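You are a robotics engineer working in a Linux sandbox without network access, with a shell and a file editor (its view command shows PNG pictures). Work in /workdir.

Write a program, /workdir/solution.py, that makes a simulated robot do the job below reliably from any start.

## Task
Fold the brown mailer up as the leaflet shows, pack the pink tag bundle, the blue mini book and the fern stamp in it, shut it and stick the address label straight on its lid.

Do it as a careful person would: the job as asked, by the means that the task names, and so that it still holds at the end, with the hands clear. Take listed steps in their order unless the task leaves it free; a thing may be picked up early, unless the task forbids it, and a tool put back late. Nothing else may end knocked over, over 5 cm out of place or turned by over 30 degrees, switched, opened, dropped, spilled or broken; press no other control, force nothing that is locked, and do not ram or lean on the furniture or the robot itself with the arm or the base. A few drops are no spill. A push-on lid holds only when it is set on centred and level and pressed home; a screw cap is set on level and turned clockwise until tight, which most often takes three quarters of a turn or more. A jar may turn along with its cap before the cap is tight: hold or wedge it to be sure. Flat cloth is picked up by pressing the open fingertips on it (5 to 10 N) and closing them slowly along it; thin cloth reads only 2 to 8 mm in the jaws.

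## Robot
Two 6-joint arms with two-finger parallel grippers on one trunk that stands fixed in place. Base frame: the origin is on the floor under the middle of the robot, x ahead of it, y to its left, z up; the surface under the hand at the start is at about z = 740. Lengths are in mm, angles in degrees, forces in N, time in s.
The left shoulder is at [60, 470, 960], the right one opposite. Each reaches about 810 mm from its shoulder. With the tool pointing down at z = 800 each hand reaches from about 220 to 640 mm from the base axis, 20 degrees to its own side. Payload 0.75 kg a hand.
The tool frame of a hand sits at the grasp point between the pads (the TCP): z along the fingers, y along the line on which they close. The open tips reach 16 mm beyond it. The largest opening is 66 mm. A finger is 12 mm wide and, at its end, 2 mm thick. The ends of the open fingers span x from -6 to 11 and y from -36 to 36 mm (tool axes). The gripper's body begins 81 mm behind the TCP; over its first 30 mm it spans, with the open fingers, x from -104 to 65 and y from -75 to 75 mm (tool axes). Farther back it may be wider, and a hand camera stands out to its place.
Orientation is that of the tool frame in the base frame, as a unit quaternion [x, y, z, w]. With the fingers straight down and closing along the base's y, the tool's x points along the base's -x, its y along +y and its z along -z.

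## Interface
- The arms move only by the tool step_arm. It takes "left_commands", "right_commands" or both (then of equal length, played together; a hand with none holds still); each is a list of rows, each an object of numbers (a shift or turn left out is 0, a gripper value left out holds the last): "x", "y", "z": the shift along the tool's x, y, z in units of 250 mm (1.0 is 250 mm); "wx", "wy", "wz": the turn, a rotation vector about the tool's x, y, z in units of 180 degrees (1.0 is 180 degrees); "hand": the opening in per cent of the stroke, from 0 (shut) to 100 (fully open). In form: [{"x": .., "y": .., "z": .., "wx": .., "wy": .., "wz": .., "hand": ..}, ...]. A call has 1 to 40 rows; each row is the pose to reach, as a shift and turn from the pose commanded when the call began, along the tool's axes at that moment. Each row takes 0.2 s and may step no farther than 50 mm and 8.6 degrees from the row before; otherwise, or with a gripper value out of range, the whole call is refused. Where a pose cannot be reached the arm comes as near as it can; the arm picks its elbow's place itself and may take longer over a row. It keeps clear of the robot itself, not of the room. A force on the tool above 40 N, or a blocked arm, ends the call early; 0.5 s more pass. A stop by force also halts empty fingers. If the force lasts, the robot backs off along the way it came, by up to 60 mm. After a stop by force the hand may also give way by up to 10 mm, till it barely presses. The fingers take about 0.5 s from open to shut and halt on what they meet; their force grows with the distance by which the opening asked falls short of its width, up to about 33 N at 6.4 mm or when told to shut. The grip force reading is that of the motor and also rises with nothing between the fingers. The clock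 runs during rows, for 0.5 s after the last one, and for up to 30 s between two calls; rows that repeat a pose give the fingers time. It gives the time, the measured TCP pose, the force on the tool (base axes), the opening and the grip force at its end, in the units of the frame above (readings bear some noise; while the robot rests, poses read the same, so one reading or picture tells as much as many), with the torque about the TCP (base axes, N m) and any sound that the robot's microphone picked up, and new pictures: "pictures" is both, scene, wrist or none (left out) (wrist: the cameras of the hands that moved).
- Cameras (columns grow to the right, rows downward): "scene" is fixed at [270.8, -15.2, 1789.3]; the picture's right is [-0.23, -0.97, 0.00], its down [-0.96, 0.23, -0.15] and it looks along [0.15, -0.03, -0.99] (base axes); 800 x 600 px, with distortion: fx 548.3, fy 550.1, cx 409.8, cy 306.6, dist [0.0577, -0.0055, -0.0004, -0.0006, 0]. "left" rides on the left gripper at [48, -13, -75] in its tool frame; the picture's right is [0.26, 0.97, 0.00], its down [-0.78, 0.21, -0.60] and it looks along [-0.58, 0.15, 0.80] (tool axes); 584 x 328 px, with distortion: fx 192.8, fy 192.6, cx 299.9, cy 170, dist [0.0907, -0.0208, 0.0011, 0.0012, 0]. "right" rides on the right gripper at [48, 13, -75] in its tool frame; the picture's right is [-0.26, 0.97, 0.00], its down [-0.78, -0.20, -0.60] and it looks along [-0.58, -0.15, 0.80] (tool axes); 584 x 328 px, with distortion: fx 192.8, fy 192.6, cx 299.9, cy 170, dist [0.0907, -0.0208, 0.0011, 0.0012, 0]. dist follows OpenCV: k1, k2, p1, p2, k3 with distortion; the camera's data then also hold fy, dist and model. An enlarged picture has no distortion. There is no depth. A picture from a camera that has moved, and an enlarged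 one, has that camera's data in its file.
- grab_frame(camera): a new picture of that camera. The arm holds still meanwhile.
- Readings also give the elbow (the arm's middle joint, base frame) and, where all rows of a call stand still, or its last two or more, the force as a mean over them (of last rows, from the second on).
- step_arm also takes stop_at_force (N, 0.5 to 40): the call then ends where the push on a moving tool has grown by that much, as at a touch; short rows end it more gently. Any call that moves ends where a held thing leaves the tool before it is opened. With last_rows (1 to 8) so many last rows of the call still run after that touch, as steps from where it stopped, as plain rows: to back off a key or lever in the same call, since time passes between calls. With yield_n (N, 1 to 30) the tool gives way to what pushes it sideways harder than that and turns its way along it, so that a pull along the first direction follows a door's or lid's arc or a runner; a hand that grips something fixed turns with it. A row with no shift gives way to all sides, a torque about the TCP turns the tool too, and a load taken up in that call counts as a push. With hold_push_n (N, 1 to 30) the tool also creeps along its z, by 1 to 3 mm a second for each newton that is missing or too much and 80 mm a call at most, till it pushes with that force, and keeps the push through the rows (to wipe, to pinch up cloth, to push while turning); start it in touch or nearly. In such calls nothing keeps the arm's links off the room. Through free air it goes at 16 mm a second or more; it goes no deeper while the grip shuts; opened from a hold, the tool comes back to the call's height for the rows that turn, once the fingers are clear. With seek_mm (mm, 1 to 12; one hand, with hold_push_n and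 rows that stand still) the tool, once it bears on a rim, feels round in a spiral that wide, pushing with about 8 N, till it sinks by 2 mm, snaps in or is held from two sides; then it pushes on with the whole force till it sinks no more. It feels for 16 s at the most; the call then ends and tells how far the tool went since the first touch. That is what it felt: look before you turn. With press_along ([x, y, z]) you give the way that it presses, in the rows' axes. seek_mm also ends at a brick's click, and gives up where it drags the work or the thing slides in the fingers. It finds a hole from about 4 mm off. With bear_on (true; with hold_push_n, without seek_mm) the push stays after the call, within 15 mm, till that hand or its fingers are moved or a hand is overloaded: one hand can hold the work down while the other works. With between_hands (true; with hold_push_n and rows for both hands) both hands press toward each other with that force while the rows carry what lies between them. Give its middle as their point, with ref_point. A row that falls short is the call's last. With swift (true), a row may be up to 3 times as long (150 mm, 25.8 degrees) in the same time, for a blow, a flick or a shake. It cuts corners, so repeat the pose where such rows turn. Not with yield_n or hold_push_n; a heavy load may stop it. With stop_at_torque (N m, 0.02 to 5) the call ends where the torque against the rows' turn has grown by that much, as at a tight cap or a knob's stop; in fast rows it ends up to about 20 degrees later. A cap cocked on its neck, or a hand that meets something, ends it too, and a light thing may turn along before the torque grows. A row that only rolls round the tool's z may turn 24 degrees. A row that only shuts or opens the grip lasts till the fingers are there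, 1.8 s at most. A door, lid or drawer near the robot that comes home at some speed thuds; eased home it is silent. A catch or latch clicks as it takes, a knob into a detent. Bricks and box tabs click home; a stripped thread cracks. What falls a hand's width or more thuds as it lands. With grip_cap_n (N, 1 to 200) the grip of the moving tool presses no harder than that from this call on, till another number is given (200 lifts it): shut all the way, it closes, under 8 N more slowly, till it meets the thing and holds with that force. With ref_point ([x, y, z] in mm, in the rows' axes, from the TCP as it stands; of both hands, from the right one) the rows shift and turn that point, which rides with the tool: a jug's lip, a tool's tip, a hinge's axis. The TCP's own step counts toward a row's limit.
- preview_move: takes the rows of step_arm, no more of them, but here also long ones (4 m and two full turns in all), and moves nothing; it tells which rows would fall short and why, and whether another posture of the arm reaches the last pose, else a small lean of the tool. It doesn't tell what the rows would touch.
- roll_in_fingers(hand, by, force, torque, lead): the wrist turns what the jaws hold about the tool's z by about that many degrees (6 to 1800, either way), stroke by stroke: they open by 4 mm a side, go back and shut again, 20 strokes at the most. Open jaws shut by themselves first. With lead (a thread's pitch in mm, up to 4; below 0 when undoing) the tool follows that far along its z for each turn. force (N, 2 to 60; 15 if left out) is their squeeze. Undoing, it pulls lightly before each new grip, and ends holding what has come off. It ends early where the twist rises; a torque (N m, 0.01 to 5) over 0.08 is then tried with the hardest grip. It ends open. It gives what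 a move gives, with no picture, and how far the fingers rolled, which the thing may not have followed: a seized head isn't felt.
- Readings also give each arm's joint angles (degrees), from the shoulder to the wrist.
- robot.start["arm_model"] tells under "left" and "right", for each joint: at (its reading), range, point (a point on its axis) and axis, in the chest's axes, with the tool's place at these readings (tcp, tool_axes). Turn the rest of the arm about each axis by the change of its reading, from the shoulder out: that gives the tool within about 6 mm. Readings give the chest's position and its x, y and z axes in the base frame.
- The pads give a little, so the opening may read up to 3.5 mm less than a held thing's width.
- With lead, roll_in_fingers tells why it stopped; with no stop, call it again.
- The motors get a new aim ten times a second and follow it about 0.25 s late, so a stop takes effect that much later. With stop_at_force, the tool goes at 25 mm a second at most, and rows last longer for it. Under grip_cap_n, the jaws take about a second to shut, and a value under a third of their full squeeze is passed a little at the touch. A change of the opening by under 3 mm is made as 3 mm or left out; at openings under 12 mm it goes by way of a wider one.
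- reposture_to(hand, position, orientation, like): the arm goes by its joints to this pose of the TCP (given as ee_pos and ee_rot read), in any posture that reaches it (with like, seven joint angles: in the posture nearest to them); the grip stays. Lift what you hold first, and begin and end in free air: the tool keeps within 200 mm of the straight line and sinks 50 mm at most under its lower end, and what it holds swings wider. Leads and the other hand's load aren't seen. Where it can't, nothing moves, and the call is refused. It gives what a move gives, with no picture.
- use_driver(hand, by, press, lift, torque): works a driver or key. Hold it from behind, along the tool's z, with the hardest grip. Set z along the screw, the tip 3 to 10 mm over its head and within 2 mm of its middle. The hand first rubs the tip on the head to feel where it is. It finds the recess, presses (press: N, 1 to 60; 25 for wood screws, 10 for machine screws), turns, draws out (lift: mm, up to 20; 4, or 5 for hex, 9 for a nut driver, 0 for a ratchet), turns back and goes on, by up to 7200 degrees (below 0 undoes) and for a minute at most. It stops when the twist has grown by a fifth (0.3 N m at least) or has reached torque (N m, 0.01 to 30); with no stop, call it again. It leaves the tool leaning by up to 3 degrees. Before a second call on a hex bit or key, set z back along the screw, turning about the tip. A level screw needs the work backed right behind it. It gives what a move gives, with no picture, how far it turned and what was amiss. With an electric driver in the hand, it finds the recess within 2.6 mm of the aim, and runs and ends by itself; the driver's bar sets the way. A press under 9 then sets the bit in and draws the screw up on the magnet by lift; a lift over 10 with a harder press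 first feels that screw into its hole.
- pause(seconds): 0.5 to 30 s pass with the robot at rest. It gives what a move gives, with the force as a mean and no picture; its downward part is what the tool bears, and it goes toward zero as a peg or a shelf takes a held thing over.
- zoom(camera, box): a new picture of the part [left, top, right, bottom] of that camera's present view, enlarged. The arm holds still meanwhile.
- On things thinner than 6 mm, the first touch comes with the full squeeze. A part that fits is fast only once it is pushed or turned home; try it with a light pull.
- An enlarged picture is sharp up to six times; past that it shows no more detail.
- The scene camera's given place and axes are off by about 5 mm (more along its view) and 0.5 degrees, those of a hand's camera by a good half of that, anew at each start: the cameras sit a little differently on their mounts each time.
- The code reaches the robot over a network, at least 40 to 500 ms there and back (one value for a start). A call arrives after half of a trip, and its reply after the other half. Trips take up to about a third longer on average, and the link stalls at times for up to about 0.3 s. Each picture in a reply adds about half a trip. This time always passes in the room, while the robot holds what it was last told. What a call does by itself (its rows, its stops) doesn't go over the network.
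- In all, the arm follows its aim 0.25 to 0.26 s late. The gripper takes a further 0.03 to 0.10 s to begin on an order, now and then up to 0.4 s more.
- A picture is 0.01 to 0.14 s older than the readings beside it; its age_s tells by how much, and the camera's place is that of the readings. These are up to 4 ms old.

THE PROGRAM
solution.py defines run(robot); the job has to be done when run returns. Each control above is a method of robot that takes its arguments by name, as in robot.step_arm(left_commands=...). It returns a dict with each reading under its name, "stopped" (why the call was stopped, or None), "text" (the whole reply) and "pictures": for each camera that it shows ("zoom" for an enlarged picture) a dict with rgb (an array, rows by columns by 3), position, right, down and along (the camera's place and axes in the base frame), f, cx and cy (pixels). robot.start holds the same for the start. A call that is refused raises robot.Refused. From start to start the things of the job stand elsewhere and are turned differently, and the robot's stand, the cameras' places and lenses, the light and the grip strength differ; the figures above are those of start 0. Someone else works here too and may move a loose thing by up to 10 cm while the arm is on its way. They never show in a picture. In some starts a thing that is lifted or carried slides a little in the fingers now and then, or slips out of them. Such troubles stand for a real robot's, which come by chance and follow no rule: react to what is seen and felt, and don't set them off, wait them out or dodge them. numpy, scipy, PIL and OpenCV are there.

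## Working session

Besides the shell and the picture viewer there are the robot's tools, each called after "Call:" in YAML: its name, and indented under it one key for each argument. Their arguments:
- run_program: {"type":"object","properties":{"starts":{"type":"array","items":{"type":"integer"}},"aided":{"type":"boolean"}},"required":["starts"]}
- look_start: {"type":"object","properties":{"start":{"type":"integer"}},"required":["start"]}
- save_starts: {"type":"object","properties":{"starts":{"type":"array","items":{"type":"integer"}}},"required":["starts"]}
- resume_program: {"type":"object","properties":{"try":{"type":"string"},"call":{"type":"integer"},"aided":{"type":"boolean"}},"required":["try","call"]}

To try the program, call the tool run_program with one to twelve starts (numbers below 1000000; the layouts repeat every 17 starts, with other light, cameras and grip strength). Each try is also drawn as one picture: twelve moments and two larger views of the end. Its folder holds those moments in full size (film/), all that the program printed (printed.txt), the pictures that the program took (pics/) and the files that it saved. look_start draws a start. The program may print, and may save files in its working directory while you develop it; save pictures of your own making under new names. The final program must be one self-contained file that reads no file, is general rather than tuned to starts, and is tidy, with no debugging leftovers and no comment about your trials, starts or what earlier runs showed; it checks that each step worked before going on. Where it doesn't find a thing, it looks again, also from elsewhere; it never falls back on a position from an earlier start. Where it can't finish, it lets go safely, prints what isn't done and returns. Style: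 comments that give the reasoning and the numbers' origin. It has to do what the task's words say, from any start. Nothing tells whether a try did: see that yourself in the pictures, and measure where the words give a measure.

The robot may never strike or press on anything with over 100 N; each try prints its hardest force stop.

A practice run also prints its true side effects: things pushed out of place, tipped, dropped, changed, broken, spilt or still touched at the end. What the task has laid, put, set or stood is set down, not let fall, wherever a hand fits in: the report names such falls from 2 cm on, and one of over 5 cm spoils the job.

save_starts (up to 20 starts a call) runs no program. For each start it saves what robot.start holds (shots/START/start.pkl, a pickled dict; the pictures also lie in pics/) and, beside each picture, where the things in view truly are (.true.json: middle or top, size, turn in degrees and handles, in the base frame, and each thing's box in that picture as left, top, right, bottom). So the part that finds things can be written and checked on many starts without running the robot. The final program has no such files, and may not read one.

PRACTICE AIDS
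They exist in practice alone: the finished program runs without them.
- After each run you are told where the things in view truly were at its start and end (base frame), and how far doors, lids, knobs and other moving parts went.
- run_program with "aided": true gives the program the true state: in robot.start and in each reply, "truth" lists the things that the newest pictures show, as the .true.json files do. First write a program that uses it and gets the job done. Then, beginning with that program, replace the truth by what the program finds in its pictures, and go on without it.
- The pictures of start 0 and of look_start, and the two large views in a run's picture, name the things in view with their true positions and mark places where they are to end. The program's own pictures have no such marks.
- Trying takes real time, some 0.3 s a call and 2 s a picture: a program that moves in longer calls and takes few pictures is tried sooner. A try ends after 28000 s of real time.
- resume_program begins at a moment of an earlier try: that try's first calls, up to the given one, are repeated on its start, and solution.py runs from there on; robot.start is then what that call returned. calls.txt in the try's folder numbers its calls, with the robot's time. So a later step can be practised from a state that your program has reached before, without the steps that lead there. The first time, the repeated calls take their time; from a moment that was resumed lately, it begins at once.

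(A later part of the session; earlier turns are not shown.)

```bash
cd /workdir && cat src/h_bench.py
```

```text
# ---------------------------------------------------------------- moves that all steps share
def lower_jaw(point, R):
    """Where the middle of the open fingertips is when the lower one of them is at this point."""
    return point + R[:, 1] * np.sign(R[2, 1]) * 100 * JAW


def named(part, arm):
    return part + (' L' if arm.sign > 0 else ' R')


def resistance(angle, length):
    """Moment in N mm with which a crease of this length resists its first folding."""
    return (0.45 * angle + 7) * length / 120


def overbend(rest):
    """How far to bend a crease, for some seconds, so that it springs back to this angle."""
    return rest / 0.64 + 8.3


class Site:
    """Where the mailer should lie for a step: near a given place, with these panels clear of the other things.

    The hands need the rectangles low (u from, to, v from, to) free of all things, and high free of the feeder.
    """

    def __init__(self, things, near, panels, low=(), high=(), dxs=(-10, 0, 10)):
        def filled(rectangles):
            return [(u, v, 0) for u0, u1, v0, v1 in rectangles
                    for u in np.linspace(u0, u1, 6) for v in np.linspace(v0, v1, 9)]
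        card = list(RIM_POINT[np.isin(RIM_PANEL, [NAMES.index(name) for name in panels])])
        card += [point * (0.5, 0.85, 1) for point in card[::3]]
        self.things, self.low, self.high = things, np.array(card + filled(low)), np.array(card + filled(low + high))
        x, y, yaw = near
        self.goal = min((Mailer(x + dx, y + dy, yaw) for dx in dxs for dy in range(-120, 121, 4)),
                        key=lambda place: abs(place.y - y) + 2 * abs(place.x - x) + 30 * self.crowding(place))

    def crowding(self, place):
        """By how much things are nearer than 18 mm. Nudging one that is to be packed matters the least."""
        def short(thing, points):
            return max(0, 18 - thing.gap(points @ place.R.T + place.at(0, 0, 0)))
        return sum(short(thing, self.low) / 2 if name in ITEMS else short(thing, self.high)
                   for name, thing in self.things.items())

    def suits(self, place, slack):
        return place.apart(self.goal) < slack and self.crowding(place) < self.crowding(self.goal) + slack / 3


class Bench(Robot):
    """The robot together with what it knows of the things before it.

    Places are given in mailer axes as for the left hand, and are mirrored for the right one.
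    """

    def __init__(self, link):
        super().__init__(link)
        self.cameras = {arm: Shot(link.start['pictures'][arm.side if arm else 'scene'], arm)
                        for arm in (None, *self.arms)}
        self.mailer, self.scene_error, self.things = None, np.zeros(6), {}
        self.locked, self.packed, self.stuck = set(), [], False
        self.bent = {name: 151 for name in NAMES}      # how far each crease was last overbent
        # A hand is 'away', 'watching', 'working', or holds the mailer in the way that is named here.
        self.duty = {arm: 'away' for arm in self.arms}

    def other(self, arm):
        return self.right if arm is self.left else self.left

    def at(self, arm, u, v, w):
        return self.mailer.at(u, arm.sign * v, w)

    def along(self, arm, u, v, w):
        return self.mailer.R @ vec(u, arm.sign * v, w)

    def aim(self, arm, heading, tilt, roll=0):
        return self.mailer.R @ pointing(arm.sign * heading, tilt, arm.sign * roll)

    def panel(self, name, folds):
        """Turn and shift of a panel if these creases were folded so."""
        Rs, ts = self.mailer.copy(folds).frames()
        return Rs[NAMES.index(name)], ts[NAMES.index(name)]

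    def aside(self, arm):
        """Free air beside the mailer, where the hand may swing round without sweeping over anything."""
        return vec(320, arm.sign * max(270, 290 + arm.sign * self.mailer.y), TABLE + 235)

    def enter(self, arm, poses, opening):
        """Make ready beside the mailer for work that passes through these poses."""
        self.release(arm)
        self.swing(arm, self.aside(arm), poses[0][1], poses)
        arm.opening, self.duty[arm] = opening, 'working'

    def leave(self, arm, *via):
        self.move({arm: [(arm.pose()[0], None, None, FREE), *[(p,) for p in via], (self.aside(arm),)]}, partly=True)
        self.duty[arm] = 'away'

    def grip(self, arm, force):
        """Shut the jaws; under a cap on their force this takes about a second."""
        self.move({arm: [(None, None, 0)] + [()] * 4}, grip_cap_n=force)

    def ungrip(self, arm, opening):
        """Open the jaws, in a call of its own so that they are clear before the hand moves."""
        self.move({arm: [(None, None, opening, FREE), (), ()]}, grip_cap_n=200)

    def release(self, *arms):
        """Take these hands off the mailer if they are holding it."""
        for arm in arms:
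            if self.duty[arm] in ('away', 'watching', 'working'):
                continue
            if self.duty[arm] in ('front wall', 'side wall'):
                self.move({arm: [(arm.pose()[0], None, None, FREE), ()]})
                self.ungrip(arm, 45)
            out = self.along(arm, 0, 30, 55) if self.duty[arm] == 'wall top' else 100 * Z
            self.leave(arm, arm.pose()[0] + out)

    def let_go(self):
        """After a mishap: open the working hands, draw them back along their fingers, and clear the table."""
        for arm in sorted(self.arms, key=lambda arm: self.duty[arm] != 'working'):
            if self.duty[arm] == 'working':
                arm.carrying = False
                tip, R = arm.pose()
                self.move({arm: [(tip, R, None, FREE)]})
                self.ungrip(arm, min(100, arm.width / (2 * JAW) + 30))
                back = tip - 60 * R[:, 2] * (tip[2] < TABLE + 200)
                self.leave(arm, back, back + max(0, TABLE + 150 - back[2]) * Z)
            self.release(arm)

    def until(self, done, step, tries=4):
        """Repeat a step, which begins from whatever the cameras last showed, until its work is done."""
        trouble = 'no progress'
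        for _ in range(tries):
            if done():
                return
            try:
                step()
            except Failed as failure:
                trouble = failure
                print('%s; letting go and looking again' % failure)
                self.let_go()
                if self.mailer:
                    self.look(self.mailer.folds)
        if not done():
            raise Failed(trouble)

    # ------------------------------------------------------------ looking
    def watch(self, arm):
        """Turn the hand's camera toward the mailer, with the fingers out of the way below it."""
        if self.duty[arm] == 'away':
            self.swing(arm, self.aside(arm), pointing(-78 * arm.sign, 16, 180))
            self.move({arm: [(None, None, 100)]})
            self.duty[arm] = 'watching'

    def shots(self, points):
        """Enlarged pictures of these points, from the scene camera and from the hands that are free."""
        for arm in self.arms:
            self.watch(arm)
        return [close_up(self, arm, points) for arm in (None, *self.arms) if not arm or self.duty[arm] == 'watching']

    def look(self, expected=None):
        """Measure the mailer anew. The creases that are named have moved, probably to these angles."""
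        self.mailer = track(self, self.mailer.copy(expected), list(expected or ()))

    def moved(self):
        """Look, and give up the step if the mailer is no longer where the hands took it to be."""
        before = self.mailer
        self.look()
        if self.mailer.apart(before) > 20:
            raise Failed('the mailer has moved')

    # ------------------------------------------------------------ holding
    def press(self, spots, force):
        """Set the shut fingertips of one hand or both down on the card: {arm: (point, tool axes)}."""
        # A leaning fingertip touches with its corner, 6 mm from its middle.
        low = {arm: point + 6 * abs(R[2, 0]) * Z for arm, (point, R) in spots.items()}
        for arm, (point, R) in spots.items():
            self.enter(arm, [(point + 100 * Z, R), (point, R)], 0)
        self.move({arm: [(p + 100 * Z,), (p + 8 * Z,)] for arm, p in low.items()})
        self.settle(*spots)
        self.move({arm: [(p - Z,), (None, None, None, -force * Z)] for arm, p in low.items()}, step=4)

    def spot(self, arm, place, attitude=None, goal=None):
        """A point on the flat card and the tool's axes; by default the hand leans toward its shoulder."""
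        point = self.at(arm, *place, CARD)
        if attitude:
            return point, self.aim(arm, *attitude)
        end = (goal or self.mailer).at(place[0], arm.sign * place[1], CARD)
        reach = point - arm.points[1]
        choices = [pointing(np.degrees(np.arctan2(reach[1], reach[0])), tilt) for tilt in (62, 70, 78, 86, 54)]
        return point, arm.choose(choices, lambda R: [(p, R) for p in (point + 100 * Z, point, end, end + 100 * Z)])

    def hold(self, arm, place, attitude=None, force=14):
        """Pin the card to the mat with one fingertip."""
        if self.duty[arm] != (place, force):
            self.press({arm: self.spot(arm, place, attitude)}, force)
            self.duty[arm] = (place, force)
            self.moved()

    def carry(self, arm, goal):
        """Slide the box, one of whose walls is between the jaws, to the goal."""
        tip, R = arm.pose()
        self.move({arm: [(tip, R, 0, -2 * Z), (), ()]}, grip_cap_n=25)
        self.move({arm: [(goal.at(*self.mailer.local(tip)), goal.R @ self.mailer.R.T @ R), (), ()]}, step=8)
        self.mailer = goal.copy(self.mailer.folds)

    def clamp(self, arm, goal=None):
        """Pinch the front wall and bear down on it, which keeps the box from sliding and from turning."""
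        if self.duty[arm] == 'front wall' and not goal:
            return
        tip, R = self.at(arm, -61.5, 36, 54), self.aim(arm, -90, 55, 180)
        self.enter(arm, [(tip + 70 * Z, R), (tip, R)], 50)
        self.move({arm: [(tip + 70 * Z,), (tip,)]})
        self.settle(arm)
        self.grip(arm, 25)
        if not 0.8 < arm.width < 7:
            raise Failed('the front wall is not between the jaws')
        if goal:
            self.carry(arm, goal)
        self.move({arm: [(None, None, None, -10 * Z), ()]})
        self.duty[arm] = 'front wall'
        self.moved()

    def steady(self, arm):
        """Bear down on the top of a side wall, the one place that the closing lid leaves free."""
        if self.duty[arm] == 'wall top':
            return
        tip, R = self.at(arm, -22, 91, 77), self.aim(arm, -90, 58, 180)
        self.enter(arm, [(tip, R)], 60)
        self.move({arm: [(self.at(arm, -22, 125, 130),), (tip + 8 * Z,)]})
        self.settle(arm)
        self.move({arm: [(tip,), (None, None, None, -10 * Z), ()]}, step=4)
        self.duty[arm] = 'wall top'
        self.moved()

    # ------------------------------------------------------------ placing
    def slide(self, goal):
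        """Slide the blank toward the goal under two fingertips, which grip card better than card grips the mat."""
        start = self.mailer
        # The back ears are far from the robot's platform; once they are up, the side strips serve.
        spot = ((98, 116), None) if start.folds['back'] < 10 else ((30, 152), (-90, 60))
        self.press({arm: self.spot(arm, *spot, goal) for arm in self.arms}, 4)
        paths, ends = {}, {}
        for arm in self.arms:
            place = (*start.local(arm.pose()[0])[:2], arm.pose(arm.aim)[0][2] - TABLE)
            way = [Mailer(start.x + t * (goal.x - start.x), start.y + t * (goal.y - start.y),
                          start.yaw + t * (goal.yaw - start.yaw)).at(*place) for t in (0.02, 0.25, 0.5, 0.75, 1)]
            paths[arm] = [(p, None, None, 2.5 * unit(way[-1] - way[0]) - 4 * Z) for p in way] + [()]
            ends[arm] = way[-1]
        self.move(paths, step=6)
        for _ in range(3):
            short = {arm: (ends[arm] - arm.pose()[0]) * vec(1, 1, 0) for arm in self.arms}
            if max(map(np.linalg.norm, short.values())) < 3:
                break
            self.move({arm: [(arm.pose(arm.aim)[0] + short[arm],), ()] for arm in self.arms}, step=4)
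        self.mailer = goal.copy(start.folds)
        self.move({arm: [(arm.pose()[0], None, None, FREE), (arm.pose()[0] + 100 * Z,), (self.aside(arm),)]
                   for arm in self.arms})
        self.duty = {arm: 'away' for arm in self.arms}

    def place(self, site, slack):
        """Bring the mailer to the site, unless it is near enough already."""
        def once():
            raised = [arm for arm in self.arms if self.mailer.folds[named('outer', arm)] > 10]
            if raised:
                self.release(*self.arms)
                self.clamp(next(arm for arm in self.arms if arm in self.locked or arm not in raised), site.goal)
                self.release(*self.arms)
            else:
                self.slide(site.goal)
            self.look()
        if not site.suits(self.mailer, slack):
            self.until(lambda: site.suits(self.mailer, 0.7 * slack), once, 5)
```

```bash
cd /workdir && cat src/i_fold.py
```

```text
# ---------------------------------------------------------------- folding the box
# Where a fingertip pins the mailer down, how the hand stands (heading, tilt, roll), and the force.
STRIP_HOLD = ((-30, 205), (-90, 72, -90), 12)
EAR_HOLD = ((-10, 118), (-90, 86, 180), 10)
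BOTTOM_HOLD = ((-25, 50), (-90, 86, 180), 14)
STRIPS = ('inner L', 'inner R')


def height(b, arm, name, edge):
    """How high a point on the edge of a panel is above the table."""
    return b.mailer.point(name, edge[0], arm.sign * edge[1])[2] - TABLE


def hook(b, arm, name, edge, inward, width, attitude, top, hold):
    """Lift the edge of a panel that lies flat, so that a finger can get under it afterwards.

    No finger is thin enough to slip under the card. So one slides along the mat up to the edge
    while the other hand pins the blank, and as long as it pushes toward the crease, friction
    lets it take the edge along on an arc. The panel keeps about a third of that bend.
    """
    other, push = b.other(arm), 7
    b.hold(other, *hold, force=18)
    R, d = b.aim(arm, *attitude), b.along(arm, *inward, 0)
    foot = b.at(arm, *edge, 0)

    def finger(point, force=None):
        return lower_jaw(point, R), R, None, force
    b.enter(arm, [finger(foot)], 100)
    b.move({arm: [finger(foot - 5 * d + 90 * Z), finger(foot - 5 * d + 8 * Z)]})
    b.settle(arm)
    b.move({arm: [finger(foot - 5 * d, -3 * Z), ()]}, step=3)
    b.move({arm: [finger(foot, push * d - 3 * Z), (), ()], other: [(None, None, None, -3 * d - 18 * Z)]})
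    # The edge slips off a finger that keeps moving, but stays on one that halts every few millimetres.
    for a in range(3, top + 1, 3):
        spoke = Z * sind(a) - d * cosd(a)
        b.move({arm: [finger(foot + width * d + 0.5 * Z + (width - 0.8) * spoke, -push * spoke)]})
    out = foot - 15 * d
    b.move({arm: [(arm.pose()[0], None, None, FREE), finger(out + (width * sind(top) + 5) * Z), finger(out + 100 * Z)],
            other: [(other.pose()[0], None, None, -10 * Z)]}, step=12)
    b.leave(arm)
    b.release(other)
    b.look({name: 0.55 * (top - 15)})


def raise_front(b):
    """Push the front wall up and over, far enough for it to spring back upright."""
    # From x = 395 on, the hand at the wall's edge clears the robot's platform.
    b.place(Site(b.things, (412, -10, 0), NAMES, dxs=(0, 10)), 15)
    # Both hands reach farthest near the robot's middle line.
    arm, other, v = b.left, b.right, np.clip(10 - b.mailer.y, 28, 70)
    edge = (-134, v)
    if height(b, arm, 'front', edge) < 15:
        return hook(b, arm, 'front', edge, (1, 0), 72.5, (0, 77, -90), 48, ((38, -v), (-90, 55, -90)))
    b.hold(other, (40, 60), (-90, 55, -90))
    R, ahead, start = b.aim(arm, 0, 80, -90), b.mailer.R[:, 0], b.mailer.folds['front']

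    def against(a):
        """At first the wall's edge rides on the finger; beyond upright the tip bears on its face."""
        r, off, past = (72, 0, 10 + a / 8) if a < 90 else (55, 2.5, 0)
        spoke, normal = Z * sind(a) - ahead * cosd(a), ahead * sind(a) + Z * cosd(a)
        point = b.at(arm, -61.5, max(v, 45), CARD / 2) + r * spoke - off * normal + past * R[:, 2]
        return lower_jaw(point, R), R, None, resistance(a, 180) / r * normal + ahead * max(0, 1 - a / 90)
    # The jaws' play takes 8 degrees off the bend; a second go adds what the first fell short by.
    top = b.bent['front'] = min(163, b.bent['front'] + (88 - start) / 0.64 if start > 70 else overbend(88) + 8)
    before = against(start)[0] - 8 * ahead
    b.enter(arm, [(before, R), against(top)], 100)
    b.move({arm: [(before + 80 * Z,), (before,)]})
    b.move({arm: [against(a) for a in np.linspace(start, 86, 12)]}, step=6)
    b.move({arm: [against(a) for a in np.linspace(95, top, 7)]}, step=10)
    b.settle(arm)
    b.wait(12)
    b.move({arm: [(against(a)[0], R, None, FREE) for a in (140, 125, 110, 96, 70)]}, step=10)
    b.leave(arm, against(70)[0] + 70 * Z)
    b.release(other)
    b.look({'front': 86})


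def raise_back(b):
    """Raise the back wall by a wing of the lid, which keeps the lid in line with the wall."""
    # At x = 322 the lid is within reach, and a hand at the side walls still clears the platform.
    b.place(Site(b.things, (322, -10, 1), [name for name in NAMES if not name.startswith('front')]), 20)
    arm = b.left if b.mailer.y > -40 else b.right
    other, name, edge = b.other(arm), named('wing', arm), (200, 145.2)
    if height(b, arm, name, edge) < 7:
        return hook(b, arm, name, edge, (0, -1), 63.5, (-90, 68, -90), 30, ((200, 20), None))

    def grip(wall, lid, wing, opening=0):
        """The lower finger lies under the wing, 38 mm from its crease."""
        R, t = b.panel(name, {'back': wall, 'lid': lid, name: wing})
        return (R @ vec(200, arm.sign * 119.7, JAW * opening or CARD / 2) + t,
                R @ pointing(-90 * arm.sign, 0, -90 * arm.sign), opening)
    top = 159       # with the give of lid and wing this bends the wall to about 145 degrees

    def over(wall):
        """The lid is held back a little so that it passes above the front wall."""
        part = (wall - 76) / (top - 76)
        return grip(wall, -7 - 23 * part, -6 - 4 * part)
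    b.hold(other, (-15, 45), (-90, 66))
    folds = b.mailer.folds
    if folds['back'] < 15:
        R = b.aim(arm, -90, 42, -90)
        under = [(lower_jaw(b.at(arm, 200, v, w), R), R) for v, w in ((160, 70), (155, 8), (150, 3.5), (120, 3.5))]
        b.enter(arm, [*under, grip(0, 0, 40), over(76), over(top), over(104)], 100)
        b.move({arm: under[:2]})
        b.settle(arm)
        b.move({arm: under[2:]}, step=5)
        b.move({arm: [grip(0, 0, 38, 100), grip(8, 4, 36, 100), grip(16, 8, 30, 100)]}, step=8)
        b.move({arm: [grip(16, 8, 30, opening) for opening in (80, 60, 40, 25, 12, 0, 0, 0, 0)]})
        rise = [grip(a, 12 - a / 4, 39.6 - 0.6 * a) for a in range(20, 77, 8)]
    else:
        tip, R, _ = grip(folds['back'], folds['lid'], folds[name])
        b.enter(arm, [(tip, R), over(76), over(top), over(104)], 60)
        b.move({arm: [(tip - 70 * R[:, 2],), (tip,)]})
        b.grip(arm, 200)
        rise = [over(a) for a in np.linspace(min(folds['back'] + 5, 76), 76, 6)]
    if not 0.8 < arm.width < 7:
        raise Failed('the wing is not between the jaws')
    b.move({arm: rise}, step=12)
    # The wall is about to sweep over the bottom, so the other hand moves out to the strip.
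    b.release(other)
    b.press({other: b.spot(other, *STRIP_HOLD[:2])}, 7)
    b.duty[other] = 'strip'

    def bend(angles):
        return [(*over(a), resistance(a, 180) / 73 * b.along(arm, -sind(a), 0, cosd(a)) - Z) for a in angles]
    b.move({arm: bend(np.linspace(83, top, 12)), other: [(None, None, None, b.along(arm, 1.5, 0, -7))]}, step=12,
           grip_cap_n=14)
    b.settle(arm)
    b.wait(12)
    b.move({arm: [(*over(a), FREE) for a in np.linspace(top - 10, 104, 5)]}, step=12)
    b.ungrip(arm, 100)
    tip, R, _ = over(104)
    b.leave(arm, tip - 45 * R[:, 2], tip - 45 * R[:, 2] + 90 * Z)
    b.release(other)
    b.look({'back': 86, 'lid': -6, name: 0})


def bend_back(b):
    """Press the back wall over with the fingertips: through the lid it cannot be bent far enough to stay."""
    b.place(Site(b.things, (322, -10, 1), STRIPS), 40)
    start = b.mailer.folds['back'] - 3
    top = b.bent['back'] = b.bent['back'] + 5

    def against(arm, a, off=3, out=0):
        """The fingers come round the ear from behind, and stand up as the wall goes down."""
        heading, tilt, r = [np.interp(a, (85, 110, 150), values) for values in
                            ((-135, -133, -125), (22, 34, 60), (58, 56, 54))]
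        point = b.mailer.copy({'back': a}).point('back', 61.5 + r, arm.sign * 72, -off)
        return point + b.along(arm, 0, out, out / 2), b.aim(arm, heading, tilt)

    def poses(arm):
        return [against(arm, start, 26, 105), against(arm, start, 26)] + [against(arm, a) for a in (start, 110, top)]
    arm = max(b.arms, key=lambda arm: arm.posture_for(poses(arm))[0])
    b.hold(b.other(arm), *STRIP_HOLD)
    b.enter(arm, poses(arm), 0)
    b.move({arm: poses(arm)[:3]})
    # Past 137 degrees the ears bear on the side strips, and the wall takes a much harder push.
    b.move({arm: [(*against(arm, a), None, np.interp(a, (95, 137, 150), (0, 2.5, 6)) * b.along(arm, -sind(a), 0, cosd(a)))
                  for a in np.linspace(start, top, 12)]}, step=6)
    b.settle(arm)
    b.wait(12)
    b.move({arm: [(*against(arm, a), None, FREE) for a in np.linspace(top - 8, 82, 9)]
            + [against(arm, 82, 26), against(arm, 82, 26, 105)]}, step=8)
    b.leave(arm)
    b.release(b.other(arm))
    b.look({'back': 91, 'lid': -3, 'back ear L': -15, 'back ear R': -15})


def hold_for_ear(b, arm):
    """The hand that comes behind the right back ear needs room beside the feeder."""
    b.place(Site(b.things, (322, -5, 1), STRIPS, high=((60, 170, -262, -200),)), 26)
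    b.hold(b.other(arm), *EAR_HOLD)


def fold_back_ear(b, arm):
    """Push a back ear round with the fingertips; the wing above it leaves no room for a grip."""
    name = named('back ear', arm)
    hold_for_ear(b, arm)
    start = b.mailer.folds[name]
    top = b.bent[name] = min(162, b.bent[name] + (89 - start) / 0.64 if start > 70 else overbend(89) + 6)

    def behind(a, off=4, back=0):
        """Steep at first, to keep the camera above the feeder; then flat and low, under the wing.

        The push makes the wall lean back by some degrees.
        """
        heading, tilt, w, lean = [np.interp(a, (0, 30, 60, 90, 120, 155), values) for values in (
            (-105, -95, -85, -84, -82, -77), (52, 43, 38, 36, 32, 31), (32, 32, 30, 27, 23, 22), (0, 0, 2, 4, 5, 5))]
        R, wall = b.aim(arm, heading, tilt), min(b.mailer.folds['back'], 90 - lean)
        return b.mailer.copy({name: a, 'back': wall}).point(name, 61.5 + w, arm.sign * 137.7, -off) - back * R[:, 2], R
    b.enter(arm, [behind(a) for a in (start, 60, top, 80)], 0)
    b.move({arm: [(behind(start, 16, 40)[0] + 70 * Z * (start < 40),), behind(start, 16, 18), behind(start, 16)]})
    b.settle(arm)
    b.move({arm: [(*behind(a), None, resistance(a, 68) / 48 * unit(behind(a + 1)[0] - behind(a)[0]))
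                  for a in np.linspace(start, top, 12)]}, step=8)
    b.settle(arm)
    b.wait(12)
    b.move({arm: [(*behind(a), None, FREE) for a in np.linspace(top - 8, 80, 6)] + [behind(80, 8, 80)]}, step=12)
    b.leave(arm)
    b.look({name: 89, 'back': 84})


def fold_front_ear(b, arm):
    """Take a front ear between the jaws, which keeps its wall from leaning, and overbend it."""
    name = named('front ear', arm)
    hold_for_ear(b, arm)
    start, leaning = b.mailer.folds[name] + 8, b.mailer.folds['front']

    def grip(a, opening=0):
        R, t = b.panel(name, {name: a, 'front': np.interp(a, (start, start + 40), (leaning, 87))})
        z, x = vec(sind(80), -arm.sign * cosd(80), 0), vec(cosd(80), arm.sign * sind(80), 0)
        return R @ vec(-103.5, arm.sign * 132.7, CARD / 2) + t, R @ axes(z, np.cross(z, x)), opening
    tip, R, _ = grip(start)
    top = b.bent[name] = min(160, b.bent[name] + (97 - start) / 0.64 if start > 78 else overbend(89) + 3)
    # At the end of the arc the wrist may run out of roll; the jaws then stay a little behind the ear.
    turned = arm.choose(top - np.arange(0, 16, 3), lambda top: [grip(a) for a in (start, 100, top)])
    b.enter(arm, [grip(a) for a in (start, 100, turned, 90)], 55)
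    b.move({arm: [(tip - 60 * R[:, 2] + 60 * Z,), (tip - 60 * R[:, 2],), (tip,)]})
    b.settle(arm)
    b.move({arm: [grip(start, opening) for opening in (50, 30, 15, 0, 0, 0)]})
    if not 0.8 < arm.width < 7:
        raise Failed('the ear is not between the jaws')
    b.move({arm: [(grip(a)[0], grip(min(a, turned))[1]) for a in np.linspace(start, top, 14)[1:]]}, step=12)
    b.settle(arm)
    b.wait(12)
    b.move({arm: [grip(a) for a in np.linspace(top - 16, 90, 6)]}, step=12)
    b.ungrip(arm, 40)
    tip, R, _ = grip(90)
    b.leave(arm, tip - 60 * R[:, 2], tip - 60 * R[:, 2] + 60 * Z)
    b.look({name: 89, 'front': 87})


def leaning_wall(b):
    """Below 85 degrees a wall lifts its ears into the side walls' way; beyond 90.5 it is in their way itself."""
    return next((wall for wall in ('back', 'front') if abs(b.mailer.folds[wall] - 87.6) > 2.4), None)


def stand(b, arm, wall):
    """Set a wall to 88 degrees with the jaws loosely astride it: within some degrees a crease stays as it is put."""
    start, opening = b.mailer.folds[wall], 40
    name, point, z = {'back': (named('wing', arm), (200, 98), (-sind(25), -cosd(25))),
                      'front': ('front', (-125, 45), (sind(60), -cosd(60)))}[wall]

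    def astride(a, lead=0, back=0):
        R, t = b.panel(name, {wall: a})
        fingers = vec(z[0], arm.sign * z[1], 0)
        tool = R @ axes(fingers, Z)
        return (R @ (vec(point[0], arm.sign * point[1], CARD / 2 + lead) - back * fingers) + t,
                tool @ turn(180 * Z) if tool[2, 0] > 0 else tool)
    b.enter(arm, [astride(start, back=80), astride(start), astride(88)], opening)
    b.move({arm: [astride(start, back=80), astride(start)]}, step=15)
    b.move({arm: [astride(88, np.sign(88 - start) * (JAW * opening - CARD / 2))]}, step=2)
    b.settle(arm)
    b.move({arm: [astride(88), astride(88, back=80)]}, step=10)
    b.leave(arm)
    b.look({wall: 88, 'lid': b.mailer.folds['lid']})


def curl_strip(b, arm):
    """Get a finger under a side strip, grip its end and crease the outer wall by standing it up."""
    outer, top, inner = (named(part, arm) for part in ('outer', 'top', 'inner'))

    def grip(a, bend, opening=0):
        R, t = b.panel(inner, {outer: a, top: 8, inner: bend})
        return (R @ vec(-33, arm.sign * 211.1, JAW * opening or CARD / 2) + t,
                R @ pointing(-90 * arm.sign, 0, -90 * arm.sign), opening)
    R = b.aim(arm, -90, 55, -90)
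    under = [(lower_jaw(b.at(arm, -33, v, w), R), R) for v, w in ((258, 70), (252, 9), (248, 4), (228, 5), (212, 18))]
    b.enter(arm, [*under, grip(45, 26), grip(91, 5), grip(55, 15)], 100)
    b.move({arm: under[:2]})
    b.settle(arm)
    b.move({arm: under[2:] + [grip(2, 45, 100)]}, step=8)
    b.move({arm: [grip(2, 45, opening) for opening in (80, 60, 40, 25, 12, 0, 0, 0, 0)]})
    if not 0.8 < arm.width < 7:
        raise Failed('the side strip is not between the jaws')
    b.move({arm: [grip(a, 47 - 0.46 * a) for a in np.linspace(15, 91, 6)]}, step=10)
    b.wait(6)
    b.move({arm: [grip(75, 10), grip(55, 15)]}, step=12)
    b.ungrip(arm, 50)
    tip, R, _ = grip(55, 15)
    b.leave(arm, tip - 55 * R[:, 2], b.at(arm, -33, 250, 130))
    b.look({outer: 50, top: 5, inner: 20})


def astride(b, arm, v, w, tilt, opening, finger=1, skew=0):
    """A pose with the jaws across a side wall and the outer (1) or inner (-1) fingertip at v, w."""
    R = b.aim(arm, skew - 90, tilt, 90)
    inward = R[:, 1] * np.sign(R[:, 1] @ b.along(arm, 0, -1, 0))
    return b.at(arm, -10, v, w) + finger * JAW * opening * inward, R, opening


def roll_strip(b, arm):
    """Roll the strip over the ears and squeeze the double wall until its tabs click into the bottom."""
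    outer, top, inner = (named(part, arm) for part in ('outer', 'top', 'inner'))
    # The inner finger pushes a straight strip up, rides over it and draws its end down; the outer one then
    # backs the wall. A strip that has been rolled before hangs over the ears, and the outer finger alone stands it up.
    straight = [(*pose, -1) for pose in (
        (200, 170, 85, 60), (200, 70, 82, 60), (165, 70, 80, 60), (125, 80, 76, 80), (101, 83, 74, 100),
        (92, 81, 73, 100), (88, 75, 72, 100), (83, 74, 71, 100), (68, 78, 66, 100), (48, 80, 61, 100))]
    rolled = [(*pose, 100, 1) for pose in ((185, 130, 74), (180, 60, 70), (148, 51, 62), (124, 55, 62), (110, 58, 63),
                                           (96, 55, 64))]
    backed = [(96, 45, 64, 100, 1), (96, 30, 72, 92, 1)]
    way = (rolled if b.mailer.folds[top] + b.mailer.folds[inner] > 55 else straight) + backed
    square = astride(b, arm, 90, 20, 89, 0)

    def skewed(way):
        return arm.choose([[astride(b, arm, *pose, skew) for pose in way] for skew in range(0, 30, 4)],
                          lambda path: path + [square])
    path = skewed(way)
    b.enter(arm, path + [square], path[0][2])
    b.move({arm: path[:2]})
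    b.move({arm: path[2:5]}, step=8)
    b.settle(arm)
    b.move({arm: path[5:8]}, step=2)
    b.move({arm: path[7:]}, step=8)
    b.release(b.other(arm))
    b.look({outer: 88, top: 75, inner: 45})
    heard = b.clicks
    for attempt in range(5):
        b.move({arm: [astride(b, arm, 96, 29, 82, 67), astride(b, arm, 96, 22, 89, 50)]}, step=6)
        b.settle(arm)
        b.move({arm: [astride(b, arm, 90, 20, 84 if attempt else 89, 0)] + [()] * 5}, step=6, grip_cap_n=30)
        # Three layers of card read under 10.2 mm: the tabs are then over their slots, and the fingers rub them in.
        for depth, force in ((0, 8), (2, 14), (4, 20)):
            if b.clicks < heard + 2 and arm.width < 10.2 and arm.pose()[0][2] > TABLE + 16:
                b.move({arm: [(*astride(b, arm, 90, 20 - depth, 89, 0), -force * Z), (), ()]}, step=3, grip_cap_n=10)
        if b.clicks > heard:
            b.mailer.folds.update({outer: 90, top: 82, inner: 98})
            b.duty[arm] = 'side wall'
            b.locked.add(arm)
            return b.look()
        # Where the tabs have stalled on the bottom, each fresh squeeze sets the creases a little further.
        shut = arm.width < 10.2
        b.move({arm: [(None, None, None, FREE), astride(b, arm, 96, 30, 80, 80), (), ()]})
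        b.look({top: 60, inner: 80})
        if shut and attempt:
            break
    # The strip's spring would lift the box along with the fingers, so the box is held while they leave.
    b.move({arm: skewed(rolled + backed)[-1:]}, step=8)
    b.look({outer: 80, top: 50, inner: 70})
    b.hold(b.other(arm), *BOTTOM_HOLD)
    b.move({arm: skewed(rolled + backed)[::-1]}, step=8, partly=True)
    b.leave(arm)
    b.look({outer: 51, top: 40, inner: 50})


def side_site(b):
    """Where the mailer leaves room for the work on the next side strip, or for what follows the last."""
    if not b.locked:
        return Site(b.things, (322, np.clip(b.mailer.y, -30, 30), 0), STRIPS, low=((-55, 10, 246, 285),))
    if len(b.locked) == 1:
        return Site(b.things, (330, 25, 0), ('bottom', 'outer R', 'inner R'), high=((-60, 15, -350, -246),))
    return Site(b.things, HOME, ('bottom',))


def build_side(b, arm):
    """Take the next step with a side strip."""
    inner, edge = named('inner', arm), (-10, 243.4)
    if height(b, arm, inner, edge) < 12 and b.mailer.folds[named('outer', arm)] < 25:
        b.place(side_site(b), 26)
        return hook(b, arm, inner, edge, (0, -1), 74, (-90, 68, -90), 54, ((-12, 50), BOTTOM_HOLD[1]))
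    if b.mailer.folds[named('outer', arm)] < 25:
        b.hold(b.other(arm), *BOTTOM_HOLD)
        return curl_strip(b, arm)
    b.place(side_site(b), 60)
    for _ in range(3):
        if leaning_wall(b):
            stand(b, b.other(arm), leaning_wall(b))
    b.hold(b.other(arm), *BOTTOM_HOLD)
    roll_strip(b, arm)
    if arm in b.locked:
        b.carry(arm, side_site(b).goal)
        b.release(arm)
        b.look()


def fold_box(b):
    """The leaflet's first four steps: front and back wall, ears, outer walls, inner walls."""
    def fold(name):
        return b.mailer.folds[name]
    b.until(lambda: fold('front') > (75 if b.bent['front'] > 162 else 84.5), lambda: raise_front(b), 9)
    b.until(lambda: fold('back') > 60, lambda: raise_back(b), 9)
    b.until(lambda: fold('back') > 86 or b.bent['back'] > 159, lambda: bend_back(b))
    for arm in b.arms:
        for name, step in ((named('back ear', arm), fold_back_ear), (named('front ear', arm), fold_front_ear)):
            b.until(lambda: fold(name) > (75 if b.bent[name] > 159 else 84), lambda: step(b, arm), 5)
    for arm in b.arms:
        b.until(lambda: arm in b.locked, lambda: build_side(b, arm), 10)
```

```bash
cd /workdir && cat src/j_pack.py
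```

```text
# ---------------------------------------------------------------- packing and shutting
def pack(b, name):
    """Lay one thing in the middle of the box, on top of those that are there."""
    arm = b.left
    b.release(arm)
    thing = find_item(b, name)

    def hand(heading):
        """Leaning by 8 degrees keeps the camera clear of the open lid."""
        return pointing(heading, 82, 180)

    def way_in():
        level = CARD + sum(ITEMS[done][2] for done in b.packed)
        return [(b.mailer.at(4, v, w), hand(b.mailer.yaw)) for v, w in ((190, 130), (0, 115), (0, level + 13), (0, level + 5))]

    def way_up(flip):
        return [(thing.centre + (w - thing.size[2] / 2) * Z, hand(thing.yaw + flip)) for w in (120, 30, 5)]
    rating, q, flip = max(((*arm.posture_for(way_up(flip) + way_up(flip)[:1] + way_in()), flip) for flip in (0, 180)),
                          key=lambda option: option[0])
    if rating < -2:
        raise Failed('the %s is out of reach' % name)
    b.repose(arm, q)
    b.duty[arm], arm.opening = 'working', min(100, (thing.size[1] + 20) / (2 * JAW))
    b.move({arm: [(way_up(flip)[0][0] - 50 * Z,)]})
    seen = check_item(b, arm, name, thing)
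    seen.yaw = thing.yaw + wrap(seen.yaw - thing.yaw, 180)
    thing = b.things[name] = seen
    above, near, down = way_up(flip)
    b.move({arm: [near]})
    b.settle(arm)
    b.move({arm: [down]}, step=8)
    b.settle(arm)
    b.grip(arm, 8)

    def held():
        # The pads give by up to 3.5 mm.
        if not -5 < arm.width - thing.size[1] < 4:
            raise Failed('the %s is not between the jaws' % name)
    held()
    arm.carrying = True
    b.move({arm: [above] + way_in()[:1]}, step=20)
    held()
    b.look()
    _, over, near, down = way_in()
    b.move({arm: [over]}, step=20)
    b.settle(arm)
    held()
    b.move({arm: [near]}, step=12)
    b.settle(arm)
    b.move({arm: [down, (None, None, None, -2 * Z), ()]}, step=4)
    held()
    arm.carrying = False
    b.ungrip(arm, (thing.size[1] + 10) / (2 * JAW))
    b.leave(arm, over[0], way_in()[0][0])
    b.look()
    b.packed.append(name)
    del b.things[name]


def fold_flap(b):
    """Crease the tuck flap no further than tucking needs: its spring is what holds the lid shut."""
    arm = b.left
    b.clamp(b.right, Mailer(*HOME) if b.mailer.apart(Mailer(*HOME)) > 15 else None)

    def grip(a, flip, opening=0, back=0):
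        R, t = b.panel('flap', {'flap': a})
        z = vec(-sind(15), -cosd(15), 0)
        return R @ (vec(300, 62, CARD / 2) - back * z) + t, R @ axes(z, flip * Z), opening
    start, top = b.mailer.folds['flap'], 112
    flip = max((1, -1), key=lambda flip: arm.posture_for(
        [grip(start, flip, back=90)] + [grip(a, flip) for a in (start, 55, top)])[0])
    b.enter(arm, [grip(start, flip, back=90)] + [grip(a, flip) for a in (start, 55, top, 62)], 60)
    b.move({arm: [grip(start, flip, 60, back) for back in (90, 30, 0)]})
    b.settle(arm)
    b.move({arm: [grip(start, flip, opening) for opening in (40, 20, 0, 0, 0)]})
    if not 0.8 < arm.width < 7:
        raise Failed('the flap is not between the jaws')
    b.move({arm: [grip(a, flip) for a in np.linspace(start, top, 13)[1:]]}, step=12)
    b.settle(arm)
    b.move({arm: [grip(a, flip) for a in np.linspace(top - 10, 62, 5)]}, step=12)
    b.ungrip(arm, 40)
    b.leave(arm, grip(62, flip, back=90)[0])
    b.look({'flap': 60, 'lid': b.mailer.folds['lid']})


def fold_wing(b, arm):
    """Push a wing round with one finger, then squeeze it flat on the lid so that it stays past square."""
    name = named('wing', arm)
    b.clamp(b.other(arm))
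    lid, t = b.panel('lid', {})
    R = lid @ axes(vec(-sind(25), -arm.sign * cosd(25), 0), Z)
    R = R @ turn(180 * Z) if R[2, 0] > 0 else R

    def behind(a, out=0, push=False):
        """The front finger behind the wing; while pushing it leads by what the lid and the arm give."""
        r = np.interp(a, (0, 60, 90, 140), (52, 54, 50, 45))
        lead, force = np.interp(a, (-15, 15, 60, 100), (0, 7, 7, 0)), np.interp(a, (-15, 15, 140), (0, 0.8, 1.2))
        point = vec(194, arm.sign * (81.7 + r * cosd(a) + out), CARD / 2 + r * sind(a) + push * lead - 100 * JAW)
        return lid @ point + t, R, 100, push * force * lid @ vec(0, -arm.sign * sind(a), cosd(a))
    start = min(b.mailer.folds[name], 90) - 15
    sweep = [behind(a, push=True) for a in np.linspace(start, 135, 11)[1:]]
    b.enter(arm, sweep, 100)
    b.move({arm: [behind(start, 70), behind(start)]})
    b.settle(arm)
    b.move({arm: sweep}, step=10)
    flat = lid @ vec(194, arm.sign * 42, 1.5 * CARD) + t
    b.move({arm: [(flat, R, 30, FREE), (flat, R, 0), (), ()]}, step=6, grip_cap_n=6)
    b.wait(3)
    if not 4 < arm.width < 14:
        raise Failed('wing and lid are not between the jaws')
    b.ungrip(arm, 30)
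    b.move({arm: [behind(135), behind(110), behind(90), behind(90, 70)]}, step=12)
    b.leave(arm)
    b.look({name: 100, 'lid': b.mailer.folds['lid']})


def shut_lid(b):
    """One hand spans lid and flap, swings them down and tucks the flap in behind the front wall."""
    arm = b.right
    b.steady(b.left)

    def lid_spot(a, r, off=0):
        return b.mailer.copy({'lid': a}).point('lid', 255 - r, -25, -off)

    def span(rear, front, tilt):
        d = (rear - front) @ b.mailer.R
        R = b.mailer.R @ turn(Y * np.degrees(np.arctan2(-d[2], d[0]))) @ pointing(90, tilt)
        return (rear + front) / 2, R, min(100, np.linalg.norm(d) / (2 * JAW))

    def both(a, flap, r, off=0, tilt=66):
        """One fingertip on the lid, r from the flap's crease, and one on the flap."""
        return span(lid_spot(a, r, off), b.mailer.copy({'lid': a, 'flap': flap}).point('flap', 295, -25, 0), tilt)

    def lid_only(a, r):
        return span(lid_spot(a, r), lid_spot(a, r) - b.mailer.R @ vec(66, 0, 6), 66)
    start = b.mailer.folds['lid']
    swing = [both(a, 86 + a / 5, 12 + a * a / 90) for a in (10, 25, 40, 48) if a > start + 4]
    # The open lid is at the end of the arm's reach, and leaning toward the shoulder gains some.
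    first = arm.choose([both(start, 86 + start / 5, 12 + max(start, 0) ** 2 / 90, 8, tilt) for tilt in (66, 60, 54, 48)],
                       lambda pose: [(pose[0] + 42 * Z, pose[1]), pose])
    b.enter(arm, [(first[0] + 42 * Z, first[1]), first, *swing, both(66, 120, 40), lid_only(90, 25)], first[2])
    b.move({arm: [(b.at(arm, 20, 200, 235),), (first[0] + 42 * Z,)]})
    b.settle(arm)
    b.move({arm: [first] + swing}, step=8)
    b.settle(arm)
    # The flap must be at 106 degrees as it passes the front wall; the jaws' play takes up the rest.
    tuck = [both(50, 108, 40), both(50, 124, 38), ()] + [both(a, 124, 38) for a in (55, 60, 66)]
    b.move({arm: tuck + [both(66, 100, 40), lid_only(67, 38)]}, step=5)
    b.look({'lid': 67, 'flap': 105})
    if b.mailer.point('flap', 320, 0) @ b.mailer.R[:, 0] < b.mailer.point('front', -134, 0) @ b.mailer.R[:, 0]:
        raise Failed('the flap is outside the front wall')
    b.move({arm: [lid_only(72, 35), lid_only(80, 30), lid_only(88, 25)]}, step=5)
    b.move({arm: [(*lid_only(90, 25), -8 * Z), (), ()]}, step=3)
    b.leave(arm, lid_only(90, 25)[0] + 100 * Z)
    b.release(b.left)
    b.look({'lid': 91, 'flap': 88})


def shut_box(b):
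    b.until(lambda: b.mailer.folds['flap'] > 45, lambda: fold_flap(b))
    for arm in b.arms:
        b.until(lambda: b.mailer.folds[named('wing', arm)] > 88, lambda: fold_wing(b, arm))
    b.release(*b.arms)
    b.look()
    b.until(lambda: b.mailer.folds['lid'] > 86, lambda: shut_lid(b))


# ---------------------------------------------------------------- the label
LAYING = 50     # slope of the hand that lays the label, steep enough to keep it off the platform


def label_hand(heading, slope, swivel):
    """Jaws on the faces of a label that slopes down along its length; the fingers come in askew by swivel."""
    return pointing(heading, slope, 90) @ turn(Y * swivel)


def raised(length, angle, slope):
    """Where the fingertips are from the label's middle, when this much of its far 60 mm stands up at this angle.

    The near 30 mm stay in line with the fingers, which hold 12 mm of them.
    """
    return vec(length - 15, 0, 0) + length * vec(-cosd(angle), 0, sind(angle)) + 18 * vec(-cosd(slope), 0, sind(slope))


def on_lid(b, u, w):
    """A point over the middle line of the label's place."""
    return b.mailer.at(u, LABEL_PLACE, LID_TOP + w)


def peel_label(b, arm):
    """Peel the label off the feeder by its free end; gives the swivel with which it is held."""
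    label = find_label(b)

    def poses(slope, swivel):
        R, under = label_hand(label.yaw, slope, swivel), label.at(-27, 0)
        return [(p, R) for p in (under - 40 * R[:, 2] + 90 * Z, under - 40 * R[:, 2], under, under + 160 * Z)]

    def rating(choice):
        least, q = arm.posture_for(poses(*choice))
        for pose in poses(*choice) if least > 0 else ():
            q = arm.solve(*pose, q)
            least = min(least, arm.headroom(q) - 8)
        return min(least, 7)
    # Where the feeder stands near the robot's platform, the hand has to come more steeply.
    slope, swivel = max(((slope, swivel) for slope in (46, 54, 62) for swivel in (0, 14, -14)), key=rating)
    way = poses(slope, swivel)
    b.swing(arm, *way[0], way[1:])
    b.duty[arm], arm.opening = 'working', 56
    b.move({arm: [way[1]]})
    b.settle(arm)
    label = check_label(b, arm, label)
    way = poses(slope, swivel)
    b.move({arm: way[1:3]}, step=8)
    b.settle(arm)
    # The hand rises as it shuts, so that the lower finger lifts the label's end without sliding on the glue.
    b.move({arm: [(None, None, 42), (), ()]})
    b.move({arm: [(label.at(*raised(0, 0, slope) * (1, 1, part)), None, 42 - 32 * part) for part in (0.25, 0.5, 0.75, 1)]})
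    b.grip(arm, 10)
    b.move({arm: [(label.at(*raised(length, 36, slope)),) for length in (5, 10, 20, 30, 45, 60)]
            + [(label.at(*raised(60, 36, slope) + (-20, 0, 16)),)]}, step=4)
    b.move({arm: way[3:]}, step=15)
    return swivel


def stick_label(b):
    """Set the label's far end down on the lid and lay the rest down from there."""
    arm, other = b.right, b.left
    swivel = peel_label(b, arm)
    b.look()
    R = label_hand(b.mailer.yaw, LAYING, swivel)
    b.swing(arm, on_lid(b, 0, 160), R, [(on_lid(b, u, w), R) for u, w in ((0, 70), (-27, 15), (-56, 13))])
    b.move({arm: [(on_lid(b, 0, 100),)]}, step=15)
    b.settle(arm)
    shift, skew = label_in_hand(b, arm, R)
    R = label_hand(b.mailer.yaw - skew, LAYING, swivel)
    # Under its own weight the label hangs at 57 degrees.
    for angle, above in ((57, 8), (57, 0), (42, 0), (28, 0), (14, 0), (2, 0)):
        u, _, w = raised(60, angle, LAYING)
        b.move({arm: [(on_lid(b, u, w + above) - shift, R)]}, step=4)
        b.settle(arm, within=2)
    # The other hand holds the label down while the finger slides out from under the glue.
    b.press({other: (on_lid(b, 26, 0), b.aim(other, -100, 54))}, 5)
    b.duty[other] = 'lid'
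    b.ungrip(arm, 15)
    b.move({arm: [(on_lid(b, u, w) - shift,) for u, w in ((-32, 13), (-44, 12), (-56, 13))]}, step=3)
    b.leave(arm, on_lid(b, -60, 55), b.mailer.at(-50, -150, 150))
    b.stuck = True


def smooth_label(b):
    """Press the label down all over, two spots at a time, from the middle outward."""
    arm = b.left
    b.release(arm)
    b.look()
    R = b.aim(arm, -90, 66)
    b.enter(arm, [(on_lid(b, 0, 5), R)], 0)
    b.move({arm: [(on_lid(b, 0, 55),)]})
    for v in (0, 21, -21):
        for u, opening in ((0, 40), (7, 100), (-7, 100)):
            spot = b.mailer.at(u, LABEL_PLACE + v, LID_TOP + 1)
            b.move({arm: [(spot + 10 * Z, R, opening)]}, step=10)
            b.move({arm: [(spot,), (None, None, None, -6 * Z), (), (None, None, None, FREE), (spot + 10 * Z,)]}, step=4)
    b.leave(arm, arm.pose()[0] + 60 * Z)


def run(robot):
    b = Bench(robot)
    steps = [('finding the things', survey), ('folding the mailer', fold_box),
             *[('packing the ' + name, lambda b, name=name: b.until(lambda: name in b.packed, lambda: pack(b, name), 6))
               for name in ITEMS],
             ('shutting the mailer', shut_box),
             ('sticking the label on', lambda b: b.until(lambda: b.stuck, lambda: stick_label(b))),
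             ('smoothing the label', smooth_label)]
    for i, (_, step) in enumerate(steps):
        try:
            step(b)
        except (Failed, robot.Refused) as trouble:
            print('Stopped: %s. Not done: %s.' % (trouble, ', '.join(what for what, _ in steps[i:])))
            b.let_go()
            return
    print('The mailer is folded, packed, shut and labelled.')
```

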